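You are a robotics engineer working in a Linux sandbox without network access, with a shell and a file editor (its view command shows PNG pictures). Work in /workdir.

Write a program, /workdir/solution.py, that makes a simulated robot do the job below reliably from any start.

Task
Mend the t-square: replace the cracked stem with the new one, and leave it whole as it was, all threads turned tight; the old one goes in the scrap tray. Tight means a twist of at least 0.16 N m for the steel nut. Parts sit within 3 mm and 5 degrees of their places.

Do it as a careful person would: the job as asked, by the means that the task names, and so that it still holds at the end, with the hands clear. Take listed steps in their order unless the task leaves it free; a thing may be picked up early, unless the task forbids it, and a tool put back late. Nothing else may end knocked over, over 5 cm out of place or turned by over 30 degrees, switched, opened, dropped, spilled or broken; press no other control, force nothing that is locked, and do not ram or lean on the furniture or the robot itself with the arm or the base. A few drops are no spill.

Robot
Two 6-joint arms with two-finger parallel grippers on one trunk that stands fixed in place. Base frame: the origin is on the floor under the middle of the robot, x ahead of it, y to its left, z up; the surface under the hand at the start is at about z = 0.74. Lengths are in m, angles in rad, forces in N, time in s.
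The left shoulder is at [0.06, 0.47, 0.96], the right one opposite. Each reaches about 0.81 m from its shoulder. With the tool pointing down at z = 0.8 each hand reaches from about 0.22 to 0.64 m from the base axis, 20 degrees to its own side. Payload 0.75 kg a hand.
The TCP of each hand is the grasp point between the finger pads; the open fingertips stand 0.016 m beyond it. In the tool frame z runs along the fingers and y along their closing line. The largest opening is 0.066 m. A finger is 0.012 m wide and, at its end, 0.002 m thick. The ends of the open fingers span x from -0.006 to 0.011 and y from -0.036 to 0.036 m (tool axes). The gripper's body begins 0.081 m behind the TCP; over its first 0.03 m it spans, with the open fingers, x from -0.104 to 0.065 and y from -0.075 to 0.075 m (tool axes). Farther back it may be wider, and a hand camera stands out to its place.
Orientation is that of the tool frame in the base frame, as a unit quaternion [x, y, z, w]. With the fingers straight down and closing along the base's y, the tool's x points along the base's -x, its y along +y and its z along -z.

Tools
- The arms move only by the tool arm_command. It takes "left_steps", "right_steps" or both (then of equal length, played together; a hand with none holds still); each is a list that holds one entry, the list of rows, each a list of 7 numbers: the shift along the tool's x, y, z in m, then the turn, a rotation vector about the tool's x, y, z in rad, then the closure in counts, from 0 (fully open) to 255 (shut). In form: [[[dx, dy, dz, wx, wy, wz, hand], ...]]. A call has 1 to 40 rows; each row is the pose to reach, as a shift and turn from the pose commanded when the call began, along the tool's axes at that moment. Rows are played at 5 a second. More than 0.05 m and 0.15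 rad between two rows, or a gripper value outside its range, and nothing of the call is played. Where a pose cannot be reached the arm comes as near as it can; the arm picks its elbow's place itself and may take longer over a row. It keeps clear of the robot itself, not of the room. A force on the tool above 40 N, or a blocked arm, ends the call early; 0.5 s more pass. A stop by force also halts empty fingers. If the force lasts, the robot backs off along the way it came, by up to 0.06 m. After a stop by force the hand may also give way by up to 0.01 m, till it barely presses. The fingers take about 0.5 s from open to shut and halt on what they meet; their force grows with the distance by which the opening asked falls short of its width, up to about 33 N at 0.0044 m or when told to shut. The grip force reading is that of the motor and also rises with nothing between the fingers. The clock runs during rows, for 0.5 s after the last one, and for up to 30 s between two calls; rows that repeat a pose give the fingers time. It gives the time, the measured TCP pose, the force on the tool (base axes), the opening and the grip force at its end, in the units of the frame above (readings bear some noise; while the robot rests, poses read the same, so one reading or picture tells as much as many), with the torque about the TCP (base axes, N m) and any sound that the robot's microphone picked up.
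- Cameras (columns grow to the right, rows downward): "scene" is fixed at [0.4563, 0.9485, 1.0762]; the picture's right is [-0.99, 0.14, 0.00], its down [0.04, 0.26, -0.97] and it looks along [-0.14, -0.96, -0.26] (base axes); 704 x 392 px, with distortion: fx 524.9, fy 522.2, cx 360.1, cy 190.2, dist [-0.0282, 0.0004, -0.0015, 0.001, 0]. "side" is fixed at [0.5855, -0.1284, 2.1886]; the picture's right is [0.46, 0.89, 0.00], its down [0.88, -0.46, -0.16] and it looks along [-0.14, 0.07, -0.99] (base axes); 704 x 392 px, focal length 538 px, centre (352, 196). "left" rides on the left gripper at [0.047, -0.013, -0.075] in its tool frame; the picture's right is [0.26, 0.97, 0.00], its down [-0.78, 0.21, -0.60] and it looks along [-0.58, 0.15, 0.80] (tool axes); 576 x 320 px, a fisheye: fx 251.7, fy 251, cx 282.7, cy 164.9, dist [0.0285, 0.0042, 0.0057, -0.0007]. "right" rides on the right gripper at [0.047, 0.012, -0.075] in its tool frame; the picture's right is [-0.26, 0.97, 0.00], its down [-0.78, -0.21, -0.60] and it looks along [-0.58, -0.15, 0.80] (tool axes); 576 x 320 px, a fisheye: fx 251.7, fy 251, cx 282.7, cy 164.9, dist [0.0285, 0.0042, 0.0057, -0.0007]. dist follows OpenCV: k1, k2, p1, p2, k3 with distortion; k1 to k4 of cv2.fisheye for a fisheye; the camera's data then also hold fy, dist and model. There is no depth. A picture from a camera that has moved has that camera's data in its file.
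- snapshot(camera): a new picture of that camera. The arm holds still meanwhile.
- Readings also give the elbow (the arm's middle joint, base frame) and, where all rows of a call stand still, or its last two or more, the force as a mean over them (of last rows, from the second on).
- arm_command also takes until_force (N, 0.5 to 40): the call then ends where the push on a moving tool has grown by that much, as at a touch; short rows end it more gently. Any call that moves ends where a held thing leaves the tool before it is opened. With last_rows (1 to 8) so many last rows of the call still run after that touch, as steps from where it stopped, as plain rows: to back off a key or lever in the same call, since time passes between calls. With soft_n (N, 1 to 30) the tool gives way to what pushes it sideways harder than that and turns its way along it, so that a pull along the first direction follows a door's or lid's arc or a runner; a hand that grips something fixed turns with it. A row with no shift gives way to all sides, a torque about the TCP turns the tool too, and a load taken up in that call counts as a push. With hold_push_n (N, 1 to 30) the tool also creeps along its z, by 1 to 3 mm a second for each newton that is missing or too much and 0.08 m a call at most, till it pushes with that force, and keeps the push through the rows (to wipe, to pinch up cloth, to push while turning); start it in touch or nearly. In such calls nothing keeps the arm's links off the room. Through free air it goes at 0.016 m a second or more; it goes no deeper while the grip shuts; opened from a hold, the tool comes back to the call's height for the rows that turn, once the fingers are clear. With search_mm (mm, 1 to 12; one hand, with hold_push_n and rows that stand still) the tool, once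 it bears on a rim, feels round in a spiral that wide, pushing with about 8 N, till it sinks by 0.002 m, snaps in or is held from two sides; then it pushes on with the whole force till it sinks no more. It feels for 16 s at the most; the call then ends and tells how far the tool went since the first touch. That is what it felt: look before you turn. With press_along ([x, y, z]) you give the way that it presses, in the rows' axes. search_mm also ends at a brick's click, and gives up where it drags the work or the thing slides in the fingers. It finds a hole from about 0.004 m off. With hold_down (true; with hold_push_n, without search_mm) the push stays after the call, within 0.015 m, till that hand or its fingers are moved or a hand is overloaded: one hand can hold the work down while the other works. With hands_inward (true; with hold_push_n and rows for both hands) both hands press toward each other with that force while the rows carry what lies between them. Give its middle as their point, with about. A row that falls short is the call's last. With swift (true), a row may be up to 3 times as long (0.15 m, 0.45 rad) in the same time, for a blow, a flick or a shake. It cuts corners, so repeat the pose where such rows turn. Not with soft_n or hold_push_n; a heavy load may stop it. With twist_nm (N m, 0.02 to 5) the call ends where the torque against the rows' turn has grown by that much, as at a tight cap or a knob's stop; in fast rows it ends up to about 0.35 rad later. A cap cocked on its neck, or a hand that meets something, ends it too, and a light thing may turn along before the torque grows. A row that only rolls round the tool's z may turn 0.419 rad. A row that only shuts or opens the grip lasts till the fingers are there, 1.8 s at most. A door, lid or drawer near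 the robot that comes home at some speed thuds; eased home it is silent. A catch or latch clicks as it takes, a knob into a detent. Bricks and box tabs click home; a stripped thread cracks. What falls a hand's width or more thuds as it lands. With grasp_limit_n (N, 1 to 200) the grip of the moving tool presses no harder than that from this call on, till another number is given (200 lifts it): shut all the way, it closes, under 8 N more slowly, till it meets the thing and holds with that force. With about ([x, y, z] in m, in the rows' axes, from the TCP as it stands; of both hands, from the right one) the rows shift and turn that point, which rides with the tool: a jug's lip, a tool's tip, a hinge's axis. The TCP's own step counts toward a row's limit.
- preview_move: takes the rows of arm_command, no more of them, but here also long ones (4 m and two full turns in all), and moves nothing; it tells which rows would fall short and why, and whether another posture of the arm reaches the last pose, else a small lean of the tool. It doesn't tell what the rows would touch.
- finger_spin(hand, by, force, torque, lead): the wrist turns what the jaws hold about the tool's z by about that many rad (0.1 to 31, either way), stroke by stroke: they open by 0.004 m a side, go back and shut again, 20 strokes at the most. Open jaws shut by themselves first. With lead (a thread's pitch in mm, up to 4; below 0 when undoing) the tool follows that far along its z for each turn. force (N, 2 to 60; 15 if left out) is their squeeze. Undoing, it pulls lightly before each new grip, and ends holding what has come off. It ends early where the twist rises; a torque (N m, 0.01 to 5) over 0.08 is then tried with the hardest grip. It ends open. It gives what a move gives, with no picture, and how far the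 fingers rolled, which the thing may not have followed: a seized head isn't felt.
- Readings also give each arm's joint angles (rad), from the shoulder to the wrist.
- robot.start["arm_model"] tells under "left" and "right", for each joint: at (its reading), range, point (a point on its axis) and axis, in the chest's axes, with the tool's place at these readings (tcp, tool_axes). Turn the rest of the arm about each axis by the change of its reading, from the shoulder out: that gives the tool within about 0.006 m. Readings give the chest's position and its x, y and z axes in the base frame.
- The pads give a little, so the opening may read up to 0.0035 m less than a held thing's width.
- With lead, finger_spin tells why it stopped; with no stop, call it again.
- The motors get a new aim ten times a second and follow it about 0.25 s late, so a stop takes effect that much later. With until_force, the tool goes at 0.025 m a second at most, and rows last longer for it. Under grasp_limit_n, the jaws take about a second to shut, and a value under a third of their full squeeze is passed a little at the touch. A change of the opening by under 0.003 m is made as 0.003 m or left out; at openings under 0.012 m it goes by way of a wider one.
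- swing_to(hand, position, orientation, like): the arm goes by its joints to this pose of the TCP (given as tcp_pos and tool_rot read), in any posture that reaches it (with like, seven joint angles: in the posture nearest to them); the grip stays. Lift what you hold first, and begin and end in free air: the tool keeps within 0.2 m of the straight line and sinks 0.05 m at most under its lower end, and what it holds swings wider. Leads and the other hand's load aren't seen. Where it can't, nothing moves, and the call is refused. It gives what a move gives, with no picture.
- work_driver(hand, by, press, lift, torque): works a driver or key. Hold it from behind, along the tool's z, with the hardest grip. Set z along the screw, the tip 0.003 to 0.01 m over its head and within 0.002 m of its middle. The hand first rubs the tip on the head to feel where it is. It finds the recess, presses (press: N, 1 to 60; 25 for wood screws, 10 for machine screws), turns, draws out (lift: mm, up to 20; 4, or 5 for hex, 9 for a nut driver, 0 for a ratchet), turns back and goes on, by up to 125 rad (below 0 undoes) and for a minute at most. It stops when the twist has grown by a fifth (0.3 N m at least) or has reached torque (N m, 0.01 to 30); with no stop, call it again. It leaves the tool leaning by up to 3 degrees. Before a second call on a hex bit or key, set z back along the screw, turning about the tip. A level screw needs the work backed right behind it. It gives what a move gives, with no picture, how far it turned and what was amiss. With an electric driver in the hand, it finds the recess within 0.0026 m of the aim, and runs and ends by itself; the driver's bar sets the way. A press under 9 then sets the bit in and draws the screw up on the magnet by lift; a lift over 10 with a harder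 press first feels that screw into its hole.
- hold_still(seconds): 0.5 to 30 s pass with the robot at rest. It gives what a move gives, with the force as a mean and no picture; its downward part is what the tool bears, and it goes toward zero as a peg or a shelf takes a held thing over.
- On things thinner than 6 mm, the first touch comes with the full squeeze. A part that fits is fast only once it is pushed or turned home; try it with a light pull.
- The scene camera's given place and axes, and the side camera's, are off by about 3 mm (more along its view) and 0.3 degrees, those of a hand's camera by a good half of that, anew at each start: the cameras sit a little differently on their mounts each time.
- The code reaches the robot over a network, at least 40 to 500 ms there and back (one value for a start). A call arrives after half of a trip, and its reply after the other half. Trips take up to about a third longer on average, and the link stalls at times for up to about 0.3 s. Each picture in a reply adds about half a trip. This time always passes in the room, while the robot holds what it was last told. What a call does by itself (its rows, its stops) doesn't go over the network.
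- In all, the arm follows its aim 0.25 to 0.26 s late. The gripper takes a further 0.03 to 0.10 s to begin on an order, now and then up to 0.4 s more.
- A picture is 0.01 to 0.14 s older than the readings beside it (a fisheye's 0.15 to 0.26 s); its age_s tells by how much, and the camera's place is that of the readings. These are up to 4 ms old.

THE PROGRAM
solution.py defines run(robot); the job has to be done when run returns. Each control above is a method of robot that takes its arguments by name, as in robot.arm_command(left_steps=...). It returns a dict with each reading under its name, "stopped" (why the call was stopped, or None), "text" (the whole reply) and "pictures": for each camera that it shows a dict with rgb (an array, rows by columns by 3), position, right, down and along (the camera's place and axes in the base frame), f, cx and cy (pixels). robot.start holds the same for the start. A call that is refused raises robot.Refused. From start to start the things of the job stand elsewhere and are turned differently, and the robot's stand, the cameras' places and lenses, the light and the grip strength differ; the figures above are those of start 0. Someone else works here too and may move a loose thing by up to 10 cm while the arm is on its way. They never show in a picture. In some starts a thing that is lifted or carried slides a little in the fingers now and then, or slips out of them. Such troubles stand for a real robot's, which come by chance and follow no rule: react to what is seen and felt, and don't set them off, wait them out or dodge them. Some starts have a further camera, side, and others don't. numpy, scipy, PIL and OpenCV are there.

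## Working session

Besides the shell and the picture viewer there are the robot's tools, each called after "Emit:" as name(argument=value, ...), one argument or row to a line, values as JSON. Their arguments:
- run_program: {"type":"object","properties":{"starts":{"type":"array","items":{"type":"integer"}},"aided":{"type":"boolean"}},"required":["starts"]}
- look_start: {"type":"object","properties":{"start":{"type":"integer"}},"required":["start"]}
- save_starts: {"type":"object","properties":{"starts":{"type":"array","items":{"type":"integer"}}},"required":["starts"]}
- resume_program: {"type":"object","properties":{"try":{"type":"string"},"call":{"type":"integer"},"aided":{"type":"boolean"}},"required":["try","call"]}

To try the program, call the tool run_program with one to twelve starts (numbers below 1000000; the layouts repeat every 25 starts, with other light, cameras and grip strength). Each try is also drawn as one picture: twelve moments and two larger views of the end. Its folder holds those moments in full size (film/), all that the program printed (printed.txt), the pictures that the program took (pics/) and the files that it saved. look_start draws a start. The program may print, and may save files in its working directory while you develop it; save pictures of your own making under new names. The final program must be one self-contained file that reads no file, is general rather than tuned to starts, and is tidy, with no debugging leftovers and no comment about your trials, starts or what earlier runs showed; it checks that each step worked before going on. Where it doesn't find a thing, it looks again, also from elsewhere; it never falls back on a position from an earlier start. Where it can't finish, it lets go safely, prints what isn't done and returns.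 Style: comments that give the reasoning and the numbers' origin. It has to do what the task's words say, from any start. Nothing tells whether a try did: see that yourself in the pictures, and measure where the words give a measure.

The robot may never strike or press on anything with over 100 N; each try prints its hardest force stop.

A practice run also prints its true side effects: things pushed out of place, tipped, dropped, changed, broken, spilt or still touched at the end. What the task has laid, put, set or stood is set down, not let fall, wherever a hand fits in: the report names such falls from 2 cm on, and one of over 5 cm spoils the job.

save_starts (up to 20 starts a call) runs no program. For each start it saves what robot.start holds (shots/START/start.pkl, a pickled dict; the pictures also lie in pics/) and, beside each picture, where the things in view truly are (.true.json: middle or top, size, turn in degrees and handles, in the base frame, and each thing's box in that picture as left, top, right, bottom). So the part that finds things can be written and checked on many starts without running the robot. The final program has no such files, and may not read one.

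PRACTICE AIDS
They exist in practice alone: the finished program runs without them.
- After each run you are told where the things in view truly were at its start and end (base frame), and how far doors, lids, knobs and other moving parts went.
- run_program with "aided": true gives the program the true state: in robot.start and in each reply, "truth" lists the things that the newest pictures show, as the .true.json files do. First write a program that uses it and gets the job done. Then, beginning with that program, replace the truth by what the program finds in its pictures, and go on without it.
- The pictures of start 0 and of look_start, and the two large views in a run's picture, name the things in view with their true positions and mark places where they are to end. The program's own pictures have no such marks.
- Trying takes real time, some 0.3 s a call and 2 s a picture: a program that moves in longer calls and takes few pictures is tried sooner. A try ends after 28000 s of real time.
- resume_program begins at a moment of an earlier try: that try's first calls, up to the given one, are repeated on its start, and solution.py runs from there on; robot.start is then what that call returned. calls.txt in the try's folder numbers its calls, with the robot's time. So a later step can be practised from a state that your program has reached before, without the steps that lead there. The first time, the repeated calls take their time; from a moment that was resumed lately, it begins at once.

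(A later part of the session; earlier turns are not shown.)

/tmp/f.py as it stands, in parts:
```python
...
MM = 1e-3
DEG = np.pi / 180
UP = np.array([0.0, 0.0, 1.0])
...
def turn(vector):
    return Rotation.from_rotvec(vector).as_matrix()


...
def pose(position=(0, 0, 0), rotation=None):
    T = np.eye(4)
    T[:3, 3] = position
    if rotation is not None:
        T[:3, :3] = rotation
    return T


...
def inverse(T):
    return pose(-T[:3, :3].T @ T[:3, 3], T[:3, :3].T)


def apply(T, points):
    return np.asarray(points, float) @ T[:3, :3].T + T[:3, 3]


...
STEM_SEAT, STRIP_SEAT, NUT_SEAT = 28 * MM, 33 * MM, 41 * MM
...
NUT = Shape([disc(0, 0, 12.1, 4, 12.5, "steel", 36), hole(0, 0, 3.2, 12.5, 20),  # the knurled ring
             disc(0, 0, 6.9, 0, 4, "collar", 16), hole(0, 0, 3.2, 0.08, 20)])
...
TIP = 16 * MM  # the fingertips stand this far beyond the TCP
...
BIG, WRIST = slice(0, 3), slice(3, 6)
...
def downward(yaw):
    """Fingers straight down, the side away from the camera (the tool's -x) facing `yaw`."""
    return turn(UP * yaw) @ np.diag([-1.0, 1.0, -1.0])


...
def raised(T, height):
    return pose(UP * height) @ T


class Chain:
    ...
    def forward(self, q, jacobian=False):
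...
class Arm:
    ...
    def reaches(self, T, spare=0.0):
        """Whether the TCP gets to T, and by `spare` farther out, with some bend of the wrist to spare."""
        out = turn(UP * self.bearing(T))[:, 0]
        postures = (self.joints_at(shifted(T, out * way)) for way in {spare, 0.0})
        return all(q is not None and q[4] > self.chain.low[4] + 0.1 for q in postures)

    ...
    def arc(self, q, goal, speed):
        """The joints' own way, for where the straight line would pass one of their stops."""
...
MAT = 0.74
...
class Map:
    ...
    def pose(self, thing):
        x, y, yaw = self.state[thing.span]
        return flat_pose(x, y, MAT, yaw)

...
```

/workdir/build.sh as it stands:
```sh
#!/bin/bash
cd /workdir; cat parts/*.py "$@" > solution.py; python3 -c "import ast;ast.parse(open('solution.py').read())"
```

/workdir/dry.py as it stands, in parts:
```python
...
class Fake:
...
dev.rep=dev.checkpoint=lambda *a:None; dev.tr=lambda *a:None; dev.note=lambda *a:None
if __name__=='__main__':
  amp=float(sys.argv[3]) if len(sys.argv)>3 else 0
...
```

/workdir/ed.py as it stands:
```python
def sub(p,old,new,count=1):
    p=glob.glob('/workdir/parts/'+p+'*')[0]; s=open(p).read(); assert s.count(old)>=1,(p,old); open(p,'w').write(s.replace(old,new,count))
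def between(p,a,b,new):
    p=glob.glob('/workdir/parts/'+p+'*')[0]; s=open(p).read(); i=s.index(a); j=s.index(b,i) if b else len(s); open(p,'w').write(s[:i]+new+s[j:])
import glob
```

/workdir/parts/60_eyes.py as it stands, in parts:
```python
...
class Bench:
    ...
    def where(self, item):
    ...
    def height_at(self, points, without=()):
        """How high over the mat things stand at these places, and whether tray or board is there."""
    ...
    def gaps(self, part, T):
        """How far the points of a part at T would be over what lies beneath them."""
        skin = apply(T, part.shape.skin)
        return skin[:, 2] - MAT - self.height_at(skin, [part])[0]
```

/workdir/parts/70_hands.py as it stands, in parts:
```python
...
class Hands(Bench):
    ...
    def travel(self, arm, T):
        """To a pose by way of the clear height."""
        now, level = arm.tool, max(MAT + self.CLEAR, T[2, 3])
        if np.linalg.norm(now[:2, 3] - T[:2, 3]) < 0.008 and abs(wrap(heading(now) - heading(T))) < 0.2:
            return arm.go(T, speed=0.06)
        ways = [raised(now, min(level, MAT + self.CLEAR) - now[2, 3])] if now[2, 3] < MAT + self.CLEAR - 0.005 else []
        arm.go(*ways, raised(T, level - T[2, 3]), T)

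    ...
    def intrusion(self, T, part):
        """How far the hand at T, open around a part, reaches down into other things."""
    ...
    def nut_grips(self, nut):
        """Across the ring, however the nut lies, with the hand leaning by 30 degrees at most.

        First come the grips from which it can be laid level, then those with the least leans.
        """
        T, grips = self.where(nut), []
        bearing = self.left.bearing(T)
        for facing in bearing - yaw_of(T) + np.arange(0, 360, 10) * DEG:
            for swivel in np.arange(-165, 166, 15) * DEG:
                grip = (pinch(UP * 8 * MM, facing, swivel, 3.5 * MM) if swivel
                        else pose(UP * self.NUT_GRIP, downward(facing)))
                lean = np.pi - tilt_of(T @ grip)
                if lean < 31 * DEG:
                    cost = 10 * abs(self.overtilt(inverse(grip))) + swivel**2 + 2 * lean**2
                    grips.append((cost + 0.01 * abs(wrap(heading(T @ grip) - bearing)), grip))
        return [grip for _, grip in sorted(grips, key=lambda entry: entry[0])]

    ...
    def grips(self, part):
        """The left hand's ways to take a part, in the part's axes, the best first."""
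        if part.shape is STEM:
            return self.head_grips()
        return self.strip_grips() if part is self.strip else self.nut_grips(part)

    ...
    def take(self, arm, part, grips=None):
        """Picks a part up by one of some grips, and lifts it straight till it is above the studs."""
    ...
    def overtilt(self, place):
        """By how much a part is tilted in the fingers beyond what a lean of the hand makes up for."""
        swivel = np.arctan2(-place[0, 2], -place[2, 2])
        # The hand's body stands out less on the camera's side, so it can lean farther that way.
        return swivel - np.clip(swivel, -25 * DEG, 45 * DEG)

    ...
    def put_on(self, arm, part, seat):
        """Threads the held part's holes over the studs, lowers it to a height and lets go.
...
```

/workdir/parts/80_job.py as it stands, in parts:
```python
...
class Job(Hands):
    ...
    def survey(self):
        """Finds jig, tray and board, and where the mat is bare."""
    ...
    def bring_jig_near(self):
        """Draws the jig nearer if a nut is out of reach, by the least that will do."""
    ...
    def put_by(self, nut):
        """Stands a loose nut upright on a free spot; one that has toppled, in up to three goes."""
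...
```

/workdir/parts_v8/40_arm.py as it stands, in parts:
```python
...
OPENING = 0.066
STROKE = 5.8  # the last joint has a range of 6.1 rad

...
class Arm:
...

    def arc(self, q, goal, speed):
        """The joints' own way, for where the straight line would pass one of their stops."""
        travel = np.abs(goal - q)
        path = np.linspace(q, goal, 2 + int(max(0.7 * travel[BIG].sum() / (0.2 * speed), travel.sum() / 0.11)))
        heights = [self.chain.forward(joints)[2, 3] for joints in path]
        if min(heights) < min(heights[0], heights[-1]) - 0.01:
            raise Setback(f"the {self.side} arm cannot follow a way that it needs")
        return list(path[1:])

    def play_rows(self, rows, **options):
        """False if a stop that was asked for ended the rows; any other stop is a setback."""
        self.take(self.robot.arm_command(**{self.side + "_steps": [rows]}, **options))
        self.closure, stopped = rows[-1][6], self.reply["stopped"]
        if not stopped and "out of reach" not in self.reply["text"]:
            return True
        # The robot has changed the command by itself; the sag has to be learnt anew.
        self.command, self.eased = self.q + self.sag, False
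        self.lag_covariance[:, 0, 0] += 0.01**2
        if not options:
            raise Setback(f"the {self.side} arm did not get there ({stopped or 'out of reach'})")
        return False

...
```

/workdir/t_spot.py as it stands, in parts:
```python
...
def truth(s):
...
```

View /workdir/v/a.png

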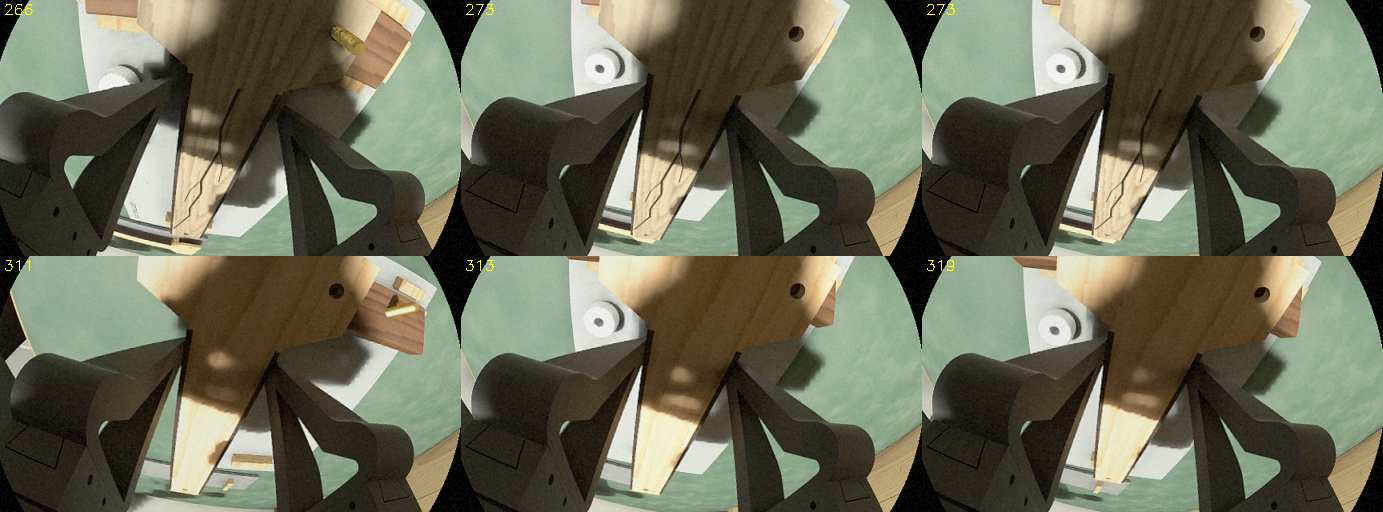

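```bash
cd /workdir && cat > fuzz.py <<'EOF'
from dry import *
import collections
class Fz(Dry):
    def find_part(s,part,near):
        # a nut let go on its side ends flat, one way up or the other
        T=s.where(part); mid=apply(T,NUT.middle); R=np.eye(3) if T[2,2]>0 else turn((np.pi,0,0))
        T=pose(mid,R)@pose(-NUT.middle); part.place=raised(T,-s.gaps(part,T).min()); part.lost=False; part.flat=True; s.info.append('F'); return True
    def shove(s,p,w): s.info.append('SHOVE'); raise StopIteration
def scene(s,rng):
    tr=truth(s)
    if len(tr)<3: tr={**truth(1),**tr}
    r=Fake(s); j=Fz(r,tr)
    with contextlib.redirect_stdout(io.StringIO()):
        j.survey(); j.bring_jig_near()
    return r,j
def drop(j,nut,rng):
    nut.holder=None; nut.on_studs=False; nut.sure=False; nut.undone=.007; nut.missed=0; nut.lost=False
    while True:
        kind=rng.choice(['edge','up','down']); R=turn(UP*rng.uniform(0,6.28))@turn(({'edge':np.pi/2,'up':0,'down':np.pi}[kind],0,0))
        xy=rng.normal(0,.05,2)+[.02,0]; T=j.where(j.jig)@pose((*xy,.1),R)@pose(-NUT.middle)
        g=j.gaps(nut,T)+0; skin=apply(T,NUT.skin); h=j.height_at(skin,[nut])[0]
        if np.ptp(h)<MM and T[0,3]>.32: break
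    nut.place=raised(T,-g.min()); nut.flat=kind!='edge'; return kind,np.round(xy*1e3),round(h[0]*1e3)
if __name__=='__main__':
  import copy
  tally=collections.Counter()
  for s in range(int(sys.argv[1]),int(sys.argv[2])):
    rng=np.random.default_rng(s); r,j=scene(s,rng)
    j.old.holder,j.old.place=j.tray,pose((-.134,0,.004)); j.new.holder,j.new.place=j.jig,j.new.home
    j.nuts[1].place=pose((.1,.06,.014))
    for k in range(int(sys.argv[3])):
        j.info=[]; j.arcs=[]; nut=j.nuts[0]; d=drop(j,nut,rng); j.tray_pushed=False
        j.travel(j.left,pose((.4,.15,MAT+.1),downward(0))); res='ok'
        try:
            j.take(j.left,nut)
            if -nut.place[2,2]<np.cos(8*DEG): j.put_by(nut); j.take(j.left,nut)
            j.put_on(j.left,nut,NUT_SEAT+j.THREAD)
        except StopIteration: res='shove'
        except (Setback,r.Refused) as e: res=str(e)[:40]
        tally[d[0],res,bool(j.arcs)]+=1
        if res not in('ok','shove'): print(s,k,d,res,j.info,flush=True)
  for k,v in sorted(tally.items()): print(k,v)
EOF
(timeout 560 python3 fuzz.py 0 12 10 > /tmp/d1.txt 2>&1 & timeout 560 python3 fuzz.py 12 25 10 > /tmp/d2.txt 2>&1; wait); cut -c1-130 /tmp/d1.txt /tmp/d2.txt
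```

```text
0 2 (np.str_('edge'), array([38., 45.]), 14) the left hand cannot get at the first nu []
2 9 (np.str_('edge'), array([ 68., -48.]), 14) the left arm cannot follow a way that it []
3 9 (np.str_('down'), array([ 44., -35.]), 14) the left hand cannot get at the first nu []
4 0 (np.str_('down'), array([103.,  33.]), 14) the left hand cannot get at the first nu []
4 9 (np.str_('edge'), array([74., 39.]), 14) the left hand cannot get at the first nu []
5 2 (np.str_('edge'), array([79., 36.]), 14) the left hand cannot get at the first nu []
9 2 (np.str_('down'), array([ 18., 126.]), 0) the left arm cannot follow a way that it []
11 5 (np.str_('down'), array([39., 36.]), 14) the left hand cannot get at the first nu []
(np.str_('down'), 'ok', False) 36
(np.str_('down'), 'ok', True) 1
(np.str_('down'), 'the left arm cannot follow a way that it', True) 1
(np.str_('down'), 'the left hand cannot get at the first nu', False) 3
(np.str_('edge'), 'ok', False) 32
(np.str_('edge'), 'shove', False) 5
(np.str_('edge'), 'the left arm cannot follow a way that it', True) 1
(np.str_('edge'), 'the left hand cannot get at the first nu', False) 3
(np.str_('up'), 'ok', False) 38
12 4 (np.str_('up'), array([51., 33.]), 14) the left hand cannot get at the first nu []
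12 8 (np.str_('edge'), array([ 75., 113.]), 0) the left hand cannot get at the first nu []
14 6 (np.str_('edge'), array([92., 34.]), 14) the left hand cannot get at the first nu []
18 7 (np.str_('up'), array([111., 106.]), 0) the left hand cannot get at the first nu []
19 1 (np.str_('edge'), array([ 42., -38.]), 14) the left hand cannot get at the first nu []
21 8 (np.str_('up'), array([ 40., -40.]), 14) the left hand cannot get at the first nu []
22 1 (np.str_('down'), array([128.,  45.]), 14) the left hand cannot get at the first nu []
22 3 (np.str_('down'), array([115., 105.]), 0) the left hand cannot get at the first nu []
23 2 (np.str_('edge'), array([ 86., -38.]), 14) the left hand cannot get at the first nu []
24 7 (np.str_('edge'), array([61., 39.]), 14) the left hand cannot get at the first nu []
(np.str_('down'), 'ok', False) 34
(np.str_('down'), 'ok', True) 2
(np.str_('down'), 'the left hand cannot get at the first nu', False) 2
(np.str_('edge'), 'ok', False) 40
(np.str_('edge'), 'shove', False) 6
(np.str_('edge'), 'the left hand cannot get at the first nu', False) 5
(np.str_('up'), 'ok', False) 38
(np.str_('up'), 'the left hand cannot get at the first nu', False) 3
```

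```bash
cd /workdir && cat > /tmp/e.py <<'EOF'
from ed import *
between('40','''    def arc(self''','''    def play_rows''','''    def arc(self, q, goal, speed):
        """The joints' own way, for where the straight line would pass one of their stops.

        Where the fingertips or the hand's body would dip on it, the shoulder makes up for that.
        """
        def lowest(joints):
            return apply(self.chain.forward(joints), HAND_CORNERS)[:, 2].min()

        travel = np.abs(goal - q)
        path = np.linspace(q, goal, 2 + int(max(0.7 * travel[BIG].sum() / (0.2 * speed), travel.sum() / 0.09)))
        for joints, floor in zip(path, np.linspace(lowest(q), lowest(goal), len(path))):
            joints[1] += max(floor - lowest(joints), 0) / self.chain.forward(joints, True)[1][2, 1]
        return list(path[1:])

''')
sub('40','''STROKE = 5.8''','''# The fingertips and the front of the gripper's body, in tool axes.
HAND_CORNERS = [(0, 0, TIP)] + [(x, y, -0.081) for x in (-0.104, 0.065) for y in (-0.075, 0.075)]
STROKE = 5.8''')
sub('70','''with the hand leaning by 30 degrees at most.''','''with the hand leaning by 45 degrees at most.''')
sub('70','''                if lean < 31 * DEG:
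                    cost = 10 * abs(self.overtilt(inverse(grip))) + swivel**2 + 2 * lean**2
''','''                if lean < 46 * DEG:
                    cost = 10 * abs(self.overtilt(inverse(grip))) + swivel**2 + 2 * lean**2 + 100 * (lean > 31 * DEG)
''')
EOF
python3 /tmp/e.py; ./build.sh harness.py; (timeout 560 python3 fuzz.py 0 12 10 > /tmp/d1.txt 2>&1 & timeout 560 python3 fuzz.py 12 25 10 > /tmp/d2.txt 2>&1; wait); cut -c1-130 /tmp/d1.txt /tmp/d2.txt | sed 's/np.str_//'
```

```text
0 2 (('edge'), array([38., 45.]), 14) the left hand cannot get at the first nu []
3 9 (('down'), array([ 44., -35.]), 14) the left hand cannot get at the first nu []
4 0 (('down'), array([103.,  33.]), 14) the left hand cannot get at the first nu []
5 2 (('edge'), array([79., 36.]), 14) the left hand cannot get at the first nu []
11 5 (('down'), array([39., 36.]), 14) the left hand cannot get at the first nu []
(('down'), 'ok', False) 36
(('down'), 'ok', True) 2
(('down'), 'the left hand cannot get at the first nu', False) 3
(('edge'), 'ok', False) 32
(('edge'), 'ok', True) 2
(('edge'), 'shove', False) 5
(('edge'), 'the left hand cannot get at the first nu', False) 2
(('up'), 'ok', False) 38
12 4 (('up'), array([51., 33.]), 14) the left hand cannot get at the first nu []
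12 8 (('edge'), array([ 75., 113.]), 0) the left hand cannot get at the first nu []
14 6 (('edge'), array([92., 34.]), 14) the left hand cannot get at the first nu []
18 7 (('up'), array([111., 106.]), 0) the left hand cannot get at the first nu []
19 1 (('edge'), array([ 42., -38.]), 14) the left hand cannot get at the first nu []
21 8 (('up'), array([ 40., -40.]), 14) the left hand cannot get at the first nu []
22 1 (('down'), array([128.,  45.]), 14) the left hand cannot get at the first nu []
22 3 (('down'), array([115., 105.]), 0) the left hand cannot get at the first nu []
23 2 (('edge'), array([ 86., -38.]), 14) the left hand cannot get at the first nu []
24 7 (('edge'), array([61., 39.]), 14) the left hand cannot get at the first nu []
(('down'), 'ok', False) 34
(('down'), 'ok', True) 2
(('down'), 'the left hand cannot get at the first nu', False) 2
(('edge'), 'ok', False) 40
(('edge'), 'shove', False) 6
(('edge'), 'the left hand cannot get at the first nu', False) 5
(('up'), 'ok', False) 38
(('up'), 'the left hand cannot get at the first nu', False) 3
```

```bash
cd /workdir && cat > fuzz2.py <<'EOF'
from fuzz import *
for s,ks in ((4,[0]),(5,[2]),(12,[4,8]),(14,[6]),(18,[7]),(22,[1,3]),(23,[2]),(24,[7])):
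    rng=np.random.default_rng(s); r,j=scene(s,rng)
    j.old.holder,j.old.place=j.tray,pose((-.134,0,.004)); j.new.holder,j.new.place=j.jig,j.new.home
    j.nuts[1].place=pose((.1,.06,.014))
    for k in range(max(ks)+1):
        nut=j.nuts[0]; d=drop(j,nut,rng)
        if k not in ks: continue
        G=[j.where(nut)@g for g in j.grips(nut)]
        I=np.array([j.intrusion(T,nut) for T in G]); R=np.array([all(j.left.reaches(raised(T,u),.004) for u in(0,.05)) for T in G]); R2=np.array([all(j.right.reaches(raised(T,u),.004) for u in(0,.05)) for T in G])
        print(s,k,d,np.round(j.where(nut)[:2,3],2),'grips',len(G),'reach',R.sum(),'minI %.1f'%(I.min()*1e3),'minI reach %.1f'%(I[R].min()*1e3 if R.any() else -1),'right %.1f'%(I[R2].min()*1e3 if R2.any() else -1))
EOF
python3 fuzz2.py | sed 's/np.str_//'
```

```text
4 0 (('down'), array([103.,  33.]), 14) [ 0.48 -0.03] grips 216 reach 31 minI 1.4 minI reach 13.4 right 6.7
5 2 (('edge'), array([79., 36.]), 14) [0.52 0.09] grips 90 reach 40 minI 8.2 minI reach 13.4 right -1.0
12 4 (('up'), array([51., 33.]), 14) [0.56 0.15] grips 252 reach 90 minI 7.1 minI reach 9.9 right -1.0
12 8 (('edge'), array([ 75., 113.]), 0) [0.64 0.14] grips 90 reach 13 minI 0.4 minI reach 6.2 right -1.0
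14 6 (('edge'), array([92., 34.]), 14) [0.62 0.11] grips 90 reach 14 minI 11.5 minI reach 20.6 right -1.0
18 7 (('up'), array([111., 106.]), 0) [0.55 0.  ] grips 252 reach 17 minI 0.0 minI reach 10.1 right 1.4
22 1 (('down'), array([128.,  45.]), 14) [ 0.44 -0.03] grips 216 reach 60 minI 1.4 minI reach 7.0 right 1.4
22 3 (('down'), array([115., 105.]), 0) [ 0.5  -0.01] grips 216 reach 29 minI 1.4 minI reach 4.9 right 2.4
23 2 (('edge'), array([ 86., -38.]), 14) [ 0.39 -0.02] grips 94 reach 38 minI 5.6 minI reach 5.6 right 5.6
24 7 (('edge'), array([61., 39.]), 14) [0.45 0.  ] grips 94 reach 27 minI 4.0 minI reach 5.3 right 12.5
```

```bash
cd /workdir && ls && wc -l parts/* && cat build.sh final.sh
```

```text
aided.py
build.sh
bundle.py
cmds.py
cp.py
dev.py
drops.py
drops2.py
dry.py
dry2.py
e1.py
e2.py
e3.py
e4.py
e5.py
e_base.py
ed.py
err1.py
errmodel.py
exp_base.py
exp_common.py
exp_tq.py
final.sh
fing.py
fingers0.py
fs.py
fs2.py
fs3.py
fuzz.py
fuzz2.py
gentle.py
geo1.py
geo2.py
harness.py
kin0.py
lag.py
lag2.py
lag3.py
lay.py
lay2.py
lg.py
mont.py
moves.py
mt.py
o1.txt
o2.txt
p.py
p1.py
p2.py
p3.py
parts
parts_v1
parts_v2
parts_v3
parts_v4
parts_v5
parts_v6
parts_v7
parts_v8
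pics
raw.py
reach.py
replay.py
res.py
ret.py
retain.py
runs
shots
show.py
slips.py
solution.py
start0
summ.py
t_b.py
t_board.py
t_board2.py
t_board3.py
t_crop.py
t_dbg.py
t_dbg2.py
t_dbg3.py
t_fall.py
t_far.py
t_free.py
t_hue.py
t_long.py
t_long2.py
t_long3.py
t_long4.py
t_long5.py
t_nut.py
t_nut2.py
t_nut3.py
t_push.py
t_set.py
t_spot.py
t_strip.py
t_tray.py
t_weak.py
t_weak2.py
tips.py
tri.py
unused.py
v
wedge.py
yaw.py
   143 parts/10_geometry.py
   152 parts/20_models.py
   237 parts/30_fit.py
   114 parts/35_find.py
   355 parts/40_arm.py
    97 parts/50_world.py
   340 parts/60_eyes.py
   501 parts/70_hands.py
   423 parts/80_job.py
  2362 total
#!/bin/bash
cd /workdir; cat parts/*.py "$@" > solution.py; python3 -c "import ast;ast.parse(open('solution.py').read())"
#!/bin/bash
cd /workdir; cat parts/*.py | grep -v '# DEV$' > ${1:-solution.py}; python3 -c "import ast;ast.parse(open('${1:-solution.py}').read())"
```

```bash
cd /workdir && cat parts/80_job*
```

```text
# ---------------------------------------------------------------- the job

class Job(Hands):
    THREAD = 6 * MM  # a nut rises this far before it is free, 1 mm a turn
    TRIES = 8

    def __init__(self, robot):
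        super().__init__(robot)
        self.slid = pose()  # how far the jig has been drawn from where it stood

    # ---- getting ready

    def survey(self):
        """Finds jig, tray and board, and where the mat is bare."""
        for arm in (self.right, self.left):
            arm.go(pose((0.34, np.sign(arm.chain.shoulder[1]) * 0.23, MAT + 0.28), downward(0)))
        for thing, y in ((self.jig, 0.05), (self.tray, 0.3), (self.board, -0.35)):
            if not thing.known:
                self.find(thing, (0.45, y))
        # Once both hands have seen the jig, each knows where the other is.
        middle = apply(self.where(self.jig), (0.14, 0, 0))
        for point in ((middle[0] - 0.05, min(middle[1], -0.12)), (0.36, 0.35), (0.36, 0.1)):
            view = self.look_out([[*point, MAT]], 0.24)
            if view:
                self.look(view, self.jig)
                self.chart(view)
        self.stand_by(self.right)

    def put_off(self, item):
        """A fallen nut that is not found or got at may lie under the old stem; it waits till that is gone."""
        return (item in self.nuts and item.missed > 1 and item.undone > self.THREAD
                and self.old.holder is not self.tray)

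    def find_all(self):
        for item in self.things + self.parts:
            if (item.lost if item in self.parts else not item.known) and not self.put_off(item):
                self.find(item)

    def in_reach(self, jig, spare):
        """Whether the left hand gets to both nuts upright, as it must to turn them."""
        places = [apply(jig, nut.home[:3, 3] + UP * up) for nut in self.nuts for up in (0.02, 0.05)]
        return all(self.left.reaches(pose(place, downward(0)), spare) for place in places)

    def bring_jig_near(self):
        """Draws the jig nearer if a nut is out of reach, by the least that will do."""
        jig = self.where(self.jig)
        if self.in_reach(jig, self.SPARE):
            return
        # Drawn sideways at its head, a plate turns about a point 0.7 of its length away.
        pivot = pose((0.21, 0, 0))
        moves = product(np.arange(-24, 25, 2) * DEG, np.arange(-0.1, 0.101, 0.01), np.arange(-0.06, 0.061, 0.01))
        rim = Shape([box(-47, 327, -102, 102, 0, 1, "plate")]).points  # the plate and 12 mm around it
        for yaw, x, y in sorted(moves, key=lambda move: np.hypot(0.21 * move[0], 2 * np.hypot(*move[1:]))):
            halfway, goal = (jig @ pivot @ flat_pose(s * x, s * y, 0, s * yaw) @ inverse(pivot) for s in (0.5, 1))
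            if (self.in_reach(goal, 3 * self.SPARE)
                    and not any(self.height_at(apply(T, rim))[1].any() for T in (halfway, goal))):
                return self.slide_jig(goal)
        raise Setback("the nuts are out of reach")

    def slide_jig(self, goal):
        """Takes the jig by the two stop blocks at the near end of the head and slides it along the mat."""
        arm, jig = self.left, self.jig
        for part in self.held_by(arm):
            self.set_aside(arm, part)
        goal = inverse(self.where(jig)) @ goal
        grips = [pinch((0, side * 0.058, PLATE_TOP + 4 * MM), -side * np.pi / 2, lean * DEG, 1.5 * MM)
                 for lean in (0, 10, 20, 30, 40) for side in (-1, 1)]
        ends = [raised(self.where(jig) @ T, up) for T in (pose(), goal) for up in (0, 0.07)]
        grip = next((grip for spare in (self.SPARE, 0) for grip in grips
                     if all(arm.reaches(T @ grip, spare) for T in ends)), None)
        if grip is None:
            raise Setback("the setting jig is out of reach")
        self.travel(arm, raised(self.where(jig) @ grip, 0.035))
        arm.jaws(OPENING)
        for _ in range(2):
            self.check(arm, jig)
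            arm.go(self.where(jig) @ grip, speed=0.04)
        arm.settle(self.where(jig) @ grip)
        arm.jaws(0)
        if abs(arm.opening - 0.053) > 0.003:  # the blocks' outer faces are 54 mm apart
            raise Setback("the fingers did not get hold of the setting jig")
        self.check(arm, jig)
        goal, beyond = self.where(jig) @ goal, np.zeros(6)
        for tries in range(5):
            before = self.where(jig)
            hold = inverse(before) @ arm.tool
            way = gap(arm.tool, goal @ hold)
            note("slide", way[:2] * 1e3, way[5] / DEG, arm.reply["left_force"], arm.reply["left_ft_torque"], tr("setting jig"))  # DEV
            if np.linalg.norm(way[:2]) < 2 * MM and abs(way[5]) < 1.5 * DEG:
                break
            # The drag holds the soft joints back, so what they fell short is added to the aim.
            beyond += way * [1, 1, 0, 0, 0, 0.3] * (tries > 0)
            arm.go(shifted(goal @ hold, np.clip(beyond, -0.015, 0.015)), speed=0.025, free=False)
            self.map.move(jig, arm.tool @ inverse(hold))
            self.map.loosen(jig, 3 * MM, 2 * DEG)
            self.check(arm, jig)
            self.slid = self.where(jig) @ inverse(before) @ self.slid
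        arm.jaws(OPENING)
        arm.rise(0.04, speed=0.06)
        self.map.loosen(jig, 1 * MM, 1 * DEG)
        self.check(arm, jig)

    def put_jig_back(self):
        if np.abs(self.slid - pose()).max() > 0:
            self.slide_jig(inverse(self.slid) @ self.where(self.jig))

    # ---- the nuts

    def put_by(self, nut):
        """Stands a loose nut upright on a free spot; one that has toppled, in up to three goes."""
        arm = self.left
        for _ in range(4):
            self.take(arm, nut)
            if arm.upright:
                arm.wind(0)
            self.set_aside(arm, nut)
            if not nut.lost:
                return
            self.find(nut)
        raise Setback(f"the {nut.name} cannot be stood up")

    def over_nut(self, nut):
        """The left hand upright around a nut, facing as it does now."""
        return pose(self.where(nut)[:3, 3] + UP * self.NUT_GRIP, downward(heading(self.left.tool)))

    def grip_on_stud(self, nut, start, inset=0.0):
        """Winds the open hand to `start` and takes a nut on its stud. Gives its rise over the seat.

        With `inset` the nut comes that much nearer to the pads' middle, off the wrist's axis.
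        """
        def over():
            return self.over_nut(nut) @ pose((-inset, 0, 0))

        arm = self.left
        if np.linalg.norm((over() - arm.tool)[:3, 3]) > 0.008 or not arm.upright:
            self.travel(arm, raised(self.where(nut) @ self.nut_grips(nut)[0], 0.025))
        arm.jaws(NUT_WIDTH + 0.02)
        # As the wrist winds back, the fingertips sweep over the strip.
        clearance = arm.tool[2, 3] - TIP - MAT - NUT_SEAT
        if clearance < 4 * MM:
            arm.rise(6 * MM - clearance, speed=0.04)
        arm.wind(start)
        if (arm.tool - over())[2, 3] > 0.012:
            self.check(arm, self.jig)
            arm.go(raised(over(), 2 * MM), speed=0.04)
        nut.sure = False
        self.map.loosen(self.jig, 0.7 * MM, 0.3 * DEG)  # turning a nut may shift the jig a little
        if not self.see(self.check(arm, self.jig), nut, leeway((0.3, 0.3, 1), 0.3)):
            raise self.lose(nut)
        rise = float(np.clip((nut.place - nut.home)[2, 3], 0, self.THREAD))
        nut.place = raised(nut.home, rise)
        for _ in range(3):
            arm.settle(over())
            rep(arm, "grip", self.where(nut))  # DEV
            # The head lies loose between low blocks, and a hand that crept upward would lift it out.
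            self.shut_on(arm, nut, press=4 * MM)
            # The pads end 4 mm beside the TCP, and near their edge they would squeeze the nut out.
            across, _, down = (inverse(arm.tool) @ over())[:3, 3]
            note("shut", across * 1e3, down * 1e3, arm.reply["left_force"], arm.lag[BIG].ravel() * 1e3)  # DEV
            if abs(across) < 1.7 * MM and down < 3 * MM:
                return rise
            arm.jaws(NUT_WIDTH + 0.02)
        raise Setback(f"the fingers do not get a good hold of the {nut.name}")

    def wandered(self, start, across, up):
        """Whether the left hand has moved from a pose, as it does when its pads slip round a nut."""
        way = (self.left.tool - start)[:3, 3]
        return np.linalg.norm(way[:2]) > across or way[2] > up

    def stroke(self, angle, pieces, **options):
        """Turns the held nut, the hand's place being checked after each piece. False if the twist ended it."""
        arm, start = self.left, self.left.tool
        try:
            for _ in range(pieces):
                free = arm.roll(angle / pieces, **options)
                if self.wandered(start, 4.5 * MM, 3.5 * MM) or not self.holds(arm, self.nuts[0]):
                    raise Setback("the pads have wandered off the nut")
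            return free
        except Setback:
            self.seat_head()
            raise

    def seat_head(self):
        """Presses the square down by its stem, in case its head has been rocked up between the blocks."""
        arm, T = self.left, self.where(self.jig) @ self.old.home @ self.head_grips()[0]
        arm.jaws(NUT_WIDTH + 0.02)
        self.travel(arm, raised(T, 0.05))
        arm.jaws(0)
        arm.go(raised(T, -3 * MM), speed=0.03, free=False)  # 10 mm into the stem: about 10 N
        rep(arm, "seat head", self.where(self.jig)); note(tr("walnut square head", "setting jig"))  # DEV
        arm.rise(0.06, speed=0.08)
        self.map.loosen(self.jig, 4 * MM, 2 * DEG)

    def twists(self, nut, step):
        """Grips a nut anew and turns it by small steps, yielding the twist that each takes.

        It goes 0.7 rad at most: 0.2 to take up the give, and a twelfth of a turn. The nut lies
        nearer to the pads' middle for this, where they hold a high twist best.
        """
        arm, sense = self.left, np.sign(step)
        self.grip_on_stud(nut, -0.3 * sense, inset=2 * MM)
        start = arm.tool
        for _ in range(round(0.7 / abs(step))):
            arm.roll(step)
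            yield sense * arm.reply["left_ft_torque"][2]
            if self.wandered(start, 2.5 * MM, 1.5 * MM):
                break

    def loosen(self, nut):
        """Breaks a tight nut loose: till little more is felt than the wrist's own 0.04 N m."""
        for _ in range(4):
            twists = list(self.twists(nut, -0.1))
            note("loosen", np.array(twists), tr("steel nut"))  # DEV
            if len(twists) > 4 and np.mean(twists[-3:]) < 0.1:
                break

    def remove_nut(self, nut):
        arm, stroke = self.left, STROKE / (2 * np.pi) * MM
        if nut.on_studs and not nut.undone:
            self.loosen(nut)
        for _ in range(14):
            if not nut.on_studs:
                break
            rise = self.grip_on_stud(nut, STROKE / 2)
            self.stroke(-STROKE, 3)
            nut.place = raised(nut.home, min(rise + stroke, self.THREAD))
            # The turns count only as far as the pictures show that the nut has followed.
            nut.undone = min(nut.undone, rise + MM) + stroke
            note("undo", rise * 1e3, nut.undone * 1e3, tr("steel nut"))  # DEV
            if nut.undone > self.THREAD + 0.3 * MM:
                self.take_over(arm, nut, inverse(self.where(nut)) @ self.over_nut(nut))
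        else:
            raise Setback(f"the {nut.name} does not come off")
        if not self.put_off(nut):
            self.put_by(nut)

    def fit_nut(self, nut):
        arm = self.left
        if not nut.on_studs:
            self.take(arm, nut)
            if -nut.place[2, 2] < np.cos(8 * DEG):  # askew in the fingers, it could not be turned
                self.put_by(nut)
                self.take(arm, nut)
            self.put_on(arm, nut, NUT_SEAT + self.THREAD)
        for _ in range(14):
            rise = self.grip_on_stud(nut, -STROKE / 2)
            # The stop on twist comes late in fast rows, so the last turns are made at half speed.
            free = self.stroke(STROKE, 1, rate=0.4 if rise > 1.8 * MM else 0.2, twist_nm=0.1)
            turned = arm.rolled + STROKE / 2
            rise -= turned / (2 * np.pi) * MM
            nut.place = raised(nut.home, max(rise, 0))
            rep(arm, "stroke to %.2f" % (rise * 1e3), self.where(self.jig)); note(tr("steel nut"))  # DEV
            if not free and rise > 2 * MM:
                arm.roll(-min(turned + 0.2, STROKE))  # it binds well above its seat: ease it back
            elif not free and self.tighten(nut):
                break
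        else:
            raise Setback(f"the {nut.name} did not come tight")
        arm.jaws(NUT_WIDTH + 0.012)
        arm.rise(0.03, speed=0.08)
        self.confirm(nut, 4 * MM)  # its height shows less well from here than it did between the fingers

    def tighten(self, nut):
        """Turns a seated nut on in small steps; True if it took more than the 0.16 N m asked for.

        The reading holds about 0.04 N m of the wrist's own friction and 0.025 of noise, so the
        mean of two should reach 0.28. A weak gripper slips before that, with a peak each time the
        pads ride over one of the nut's twelve corners; then two fresh grips have to reach 0.21.
        """
        peaks = []
        for _ in range(4):
            twists = [0.0]
            for twist in self.twists(nut, 0.05):
                twists.append(twist)
                if np.mean(twists[-2:]) > 0.28:
                    break
            peaks.append(np.convolve(twists, [0.5, 0.5]).max())
            note("tighten", np.array(twists), tr("steel nut"))  # DEV
            if peaks[-1] > 0.28 or sum(peak > 0.21 for peak in peaks) >= 2:
                return True
            if peaks[-1] < 0.14:  # it is not on its seat after all
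                break
        return False

    def confirm(self, part, within):
        """Makes sure by a picture that a part sits down on its seat."""
        if not self.see(self.check(self.left, self.jig), part, leeway((0.5, 0.5, 2), (2, 1, 0.5))):
            raise self.lose(part)
        note("confirm", part.name, (part.place - part.home)[:3, 3] * 1e3)  # DEV
        off = (part.place - part.home)[:3, 3]
        if max(np.linalg.norm(off[:2]), off[2]) > within:
            raise Setback(f"the {part.name} is not down on its seat")
        part.place, part.sure = part.home, True

    # ---- strip and stems

    def remove_strip(self):
        self.take(self.left, self.strip)
        self.set_aside(self.left, self.strip)

    def fit_strip(self):
        self.take(self.left, self.strip)
        if abs(self.strip.place[0, 3]) > 0.014 or self.strip.place[0, 2] > 0.15:  # held too far off for the studs
            self.remove_strip()
            self.take(self.left, self.strip)
        self.put_on(self.left, self.strip, STRIP_SEAT)
        self.left.rise(0.035, speed=0.08)
        self.confirm(self.strip, 2.5 * MM)

    def in_tray(self, part):
        """Whether all of a part lies between the tray's walls, and well below their rim."""
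        return (np.abs(apply(inverse(self.where(self.tray)), self.outline(part))) < [0.182, 0.067, 0.02]).all()

    def scrap_old_stem(self):
        arm, stem = self.left, self.old
        if stem.missed > 1 and stem.holder is not arm and self.in_tray(stem):
            return self.hand_to(stem, self.tray)  # it has slipped in, out of the fingers' reach
        # The tail points away from the robot, and the stem's middle goes to the tray's.
        way = 0 if np.cos(yaw_of(self.where(self.tray))) > 0 else np.pi
        place = flat_pose(0, 0, TRAY_FLOOR, way) @ pose((-0.134, 0, 0))
        self.take(arm, stem, self.head_grips() + self.fallen_grips(arm, stem, 0, self.where(self.tray) @ place))
        self.lay_stem(arm, stem, self.tray, place, 5 * MM)  # the fingertips stand out below the stem
        if not self.in_tray(stem):
            raise Setback("the cracked stem does not lie inside the scrap tray")

    def hand_over(self):
        """The right hand fetches the new stem by its tail and holds it out for the left."""
        left, right, stem = self.left, self.right, self.new
        if stem.holder is not right and self.choose(right, stem, self.tail_grips()) is None:
            # It has fallen so that its tail cannot be had, and first goes back on its board.
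            place = pose(UP * BOARD_SEAT)
            self.stand_by(left)
            self.take(right, stem, self.fallen_grips(right, stem, np.pi, self.where(self.board) @ place))
            self.lay_stem(right, stem, self.board, place, 1 * MM)
        grip = self.head_grips()[0]
        meeting = flat_pose(0.42, 0.15, MAT + 0.07, -np.pi / 2)  # both arms reach it with room to spare
        self.travel(left, pose((0, 0.08, 0.08)) @ meeting @ grip)
        left.jaws(OPENING)
        self.take(right, stem, self.tail_grips())
        right.go(meeting @ inverse(stem.place))
        self.see_held(self.snap(right), stem)
        place = stem.place
        for height, shift, angle in ((0.05, 8, 3), (0.02, 2, 1), (0, 1, 1)):
            T = raised(self.where(stem) @ grip, height)
            left.go(T, speed=0.08 if height else 0.04)
            if not self.see(self.snap(left), stem, leeway(shift, angle, (0.08, 0, 0))):
                stem.place = place
                raise Setback("the left hand does not see the new stem")
        left.settle(self.where(stem) @ grip)
        self.shut_on(left, stem)
        self.take_over(left, stem, grip)
        right.jaws(OPENING)
        right.rise(0.04, speed=0.15)
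        self.stand_by(right)

    def fit_new_stem(self):
        arm, stem = self.left, self.new
        for nut in self.nuts:
            if not nut.sure:
                self.put_by(nut)
        if stem.holder is self.right or stem.holder is not arm and self.choose(arm, stem, self.head_grips()) is None:
            self.hand_over()
        self.take(arm, stem)
        self.put_on(arm, stem, STEM_SEAT)
        arm.rise(0.045, speed=0.08)
        self.confirm(stem, 2.5 * MM)

    # ---- the whole

    def steps(self):
        first, second = self.nuts
        return [("take off the first nut", lambda: self.remove_nut(first)),
                ("take off the second nut", lambda: self.remove_nut(second)),
                ("take off the clamp strip", self.remove_strip),
                ("lay the cracked stem in the scrap tray", self.scrap_old_stem),
                ("fit the new stem", self.fit_new_stem),
                ("fit the clamp strip", self.fit_strip),
                ("screw the first nut tight", lambda: self.fit_nut(first)),
                ("screw the second nut tight", lambda: self.fit_nut(second))]

    def attempt(self, *actions):
        """Does some actions in a row, and all of them again after a setback. True once they are done."""
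        for tries in range(self.TRIES):
            try:
                if tries:
                    self.recover()
                for action in actions:
                    action()
                return True
            except (Setback, self.robot.Refused, np.linalg.LinAlgError) as setback:
                print(f"setback: {setback}")
                note("SETBACK", setback)  # DEV
        return False

    def let_go(self):
        """Sets down whatever is still held, and takes both hands away."""
        for arm in (self.left, self.right):
            for part in self.held_by(arm):
                self.lay_down(arm, part)
            self.stand_by(arm)
            arm.jaws(OPENING)

    def work(self):
        undone = self.steps()
        resumed = hasattr(self, "step"); undone = undone[getattr(self, "step", 0):]  # DEV
        if resumed: self.survey = lambda: None  # DEV
        if self.attempt(self.survey):
            self.__dict__.pop("survey", None); self.step = 8 - len(undone); checkpoint(self, "s%d" % self.step)  # DEV
            while undone and self.attempt(self.find_all, self.bring_jig_near, undone[0][1]):
                undone.pop(0)
                self.step = 8 - len(undone); checkpoint(self, "s%d" % self.step)  # DEV
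        missing = [name for name, _ in undone]
        if not self.attempt(self.let_go if undone else self.find_all, self.put_jig_back):
            missing.append("put the setting jig back")
        if not self.attempt(self.let_go):
            missing.append("take the hands away")
        print("not done: " + "; ".join(missing) if missing else "the t-square is mended")


def run(robot):
    Job(robot).work()
```

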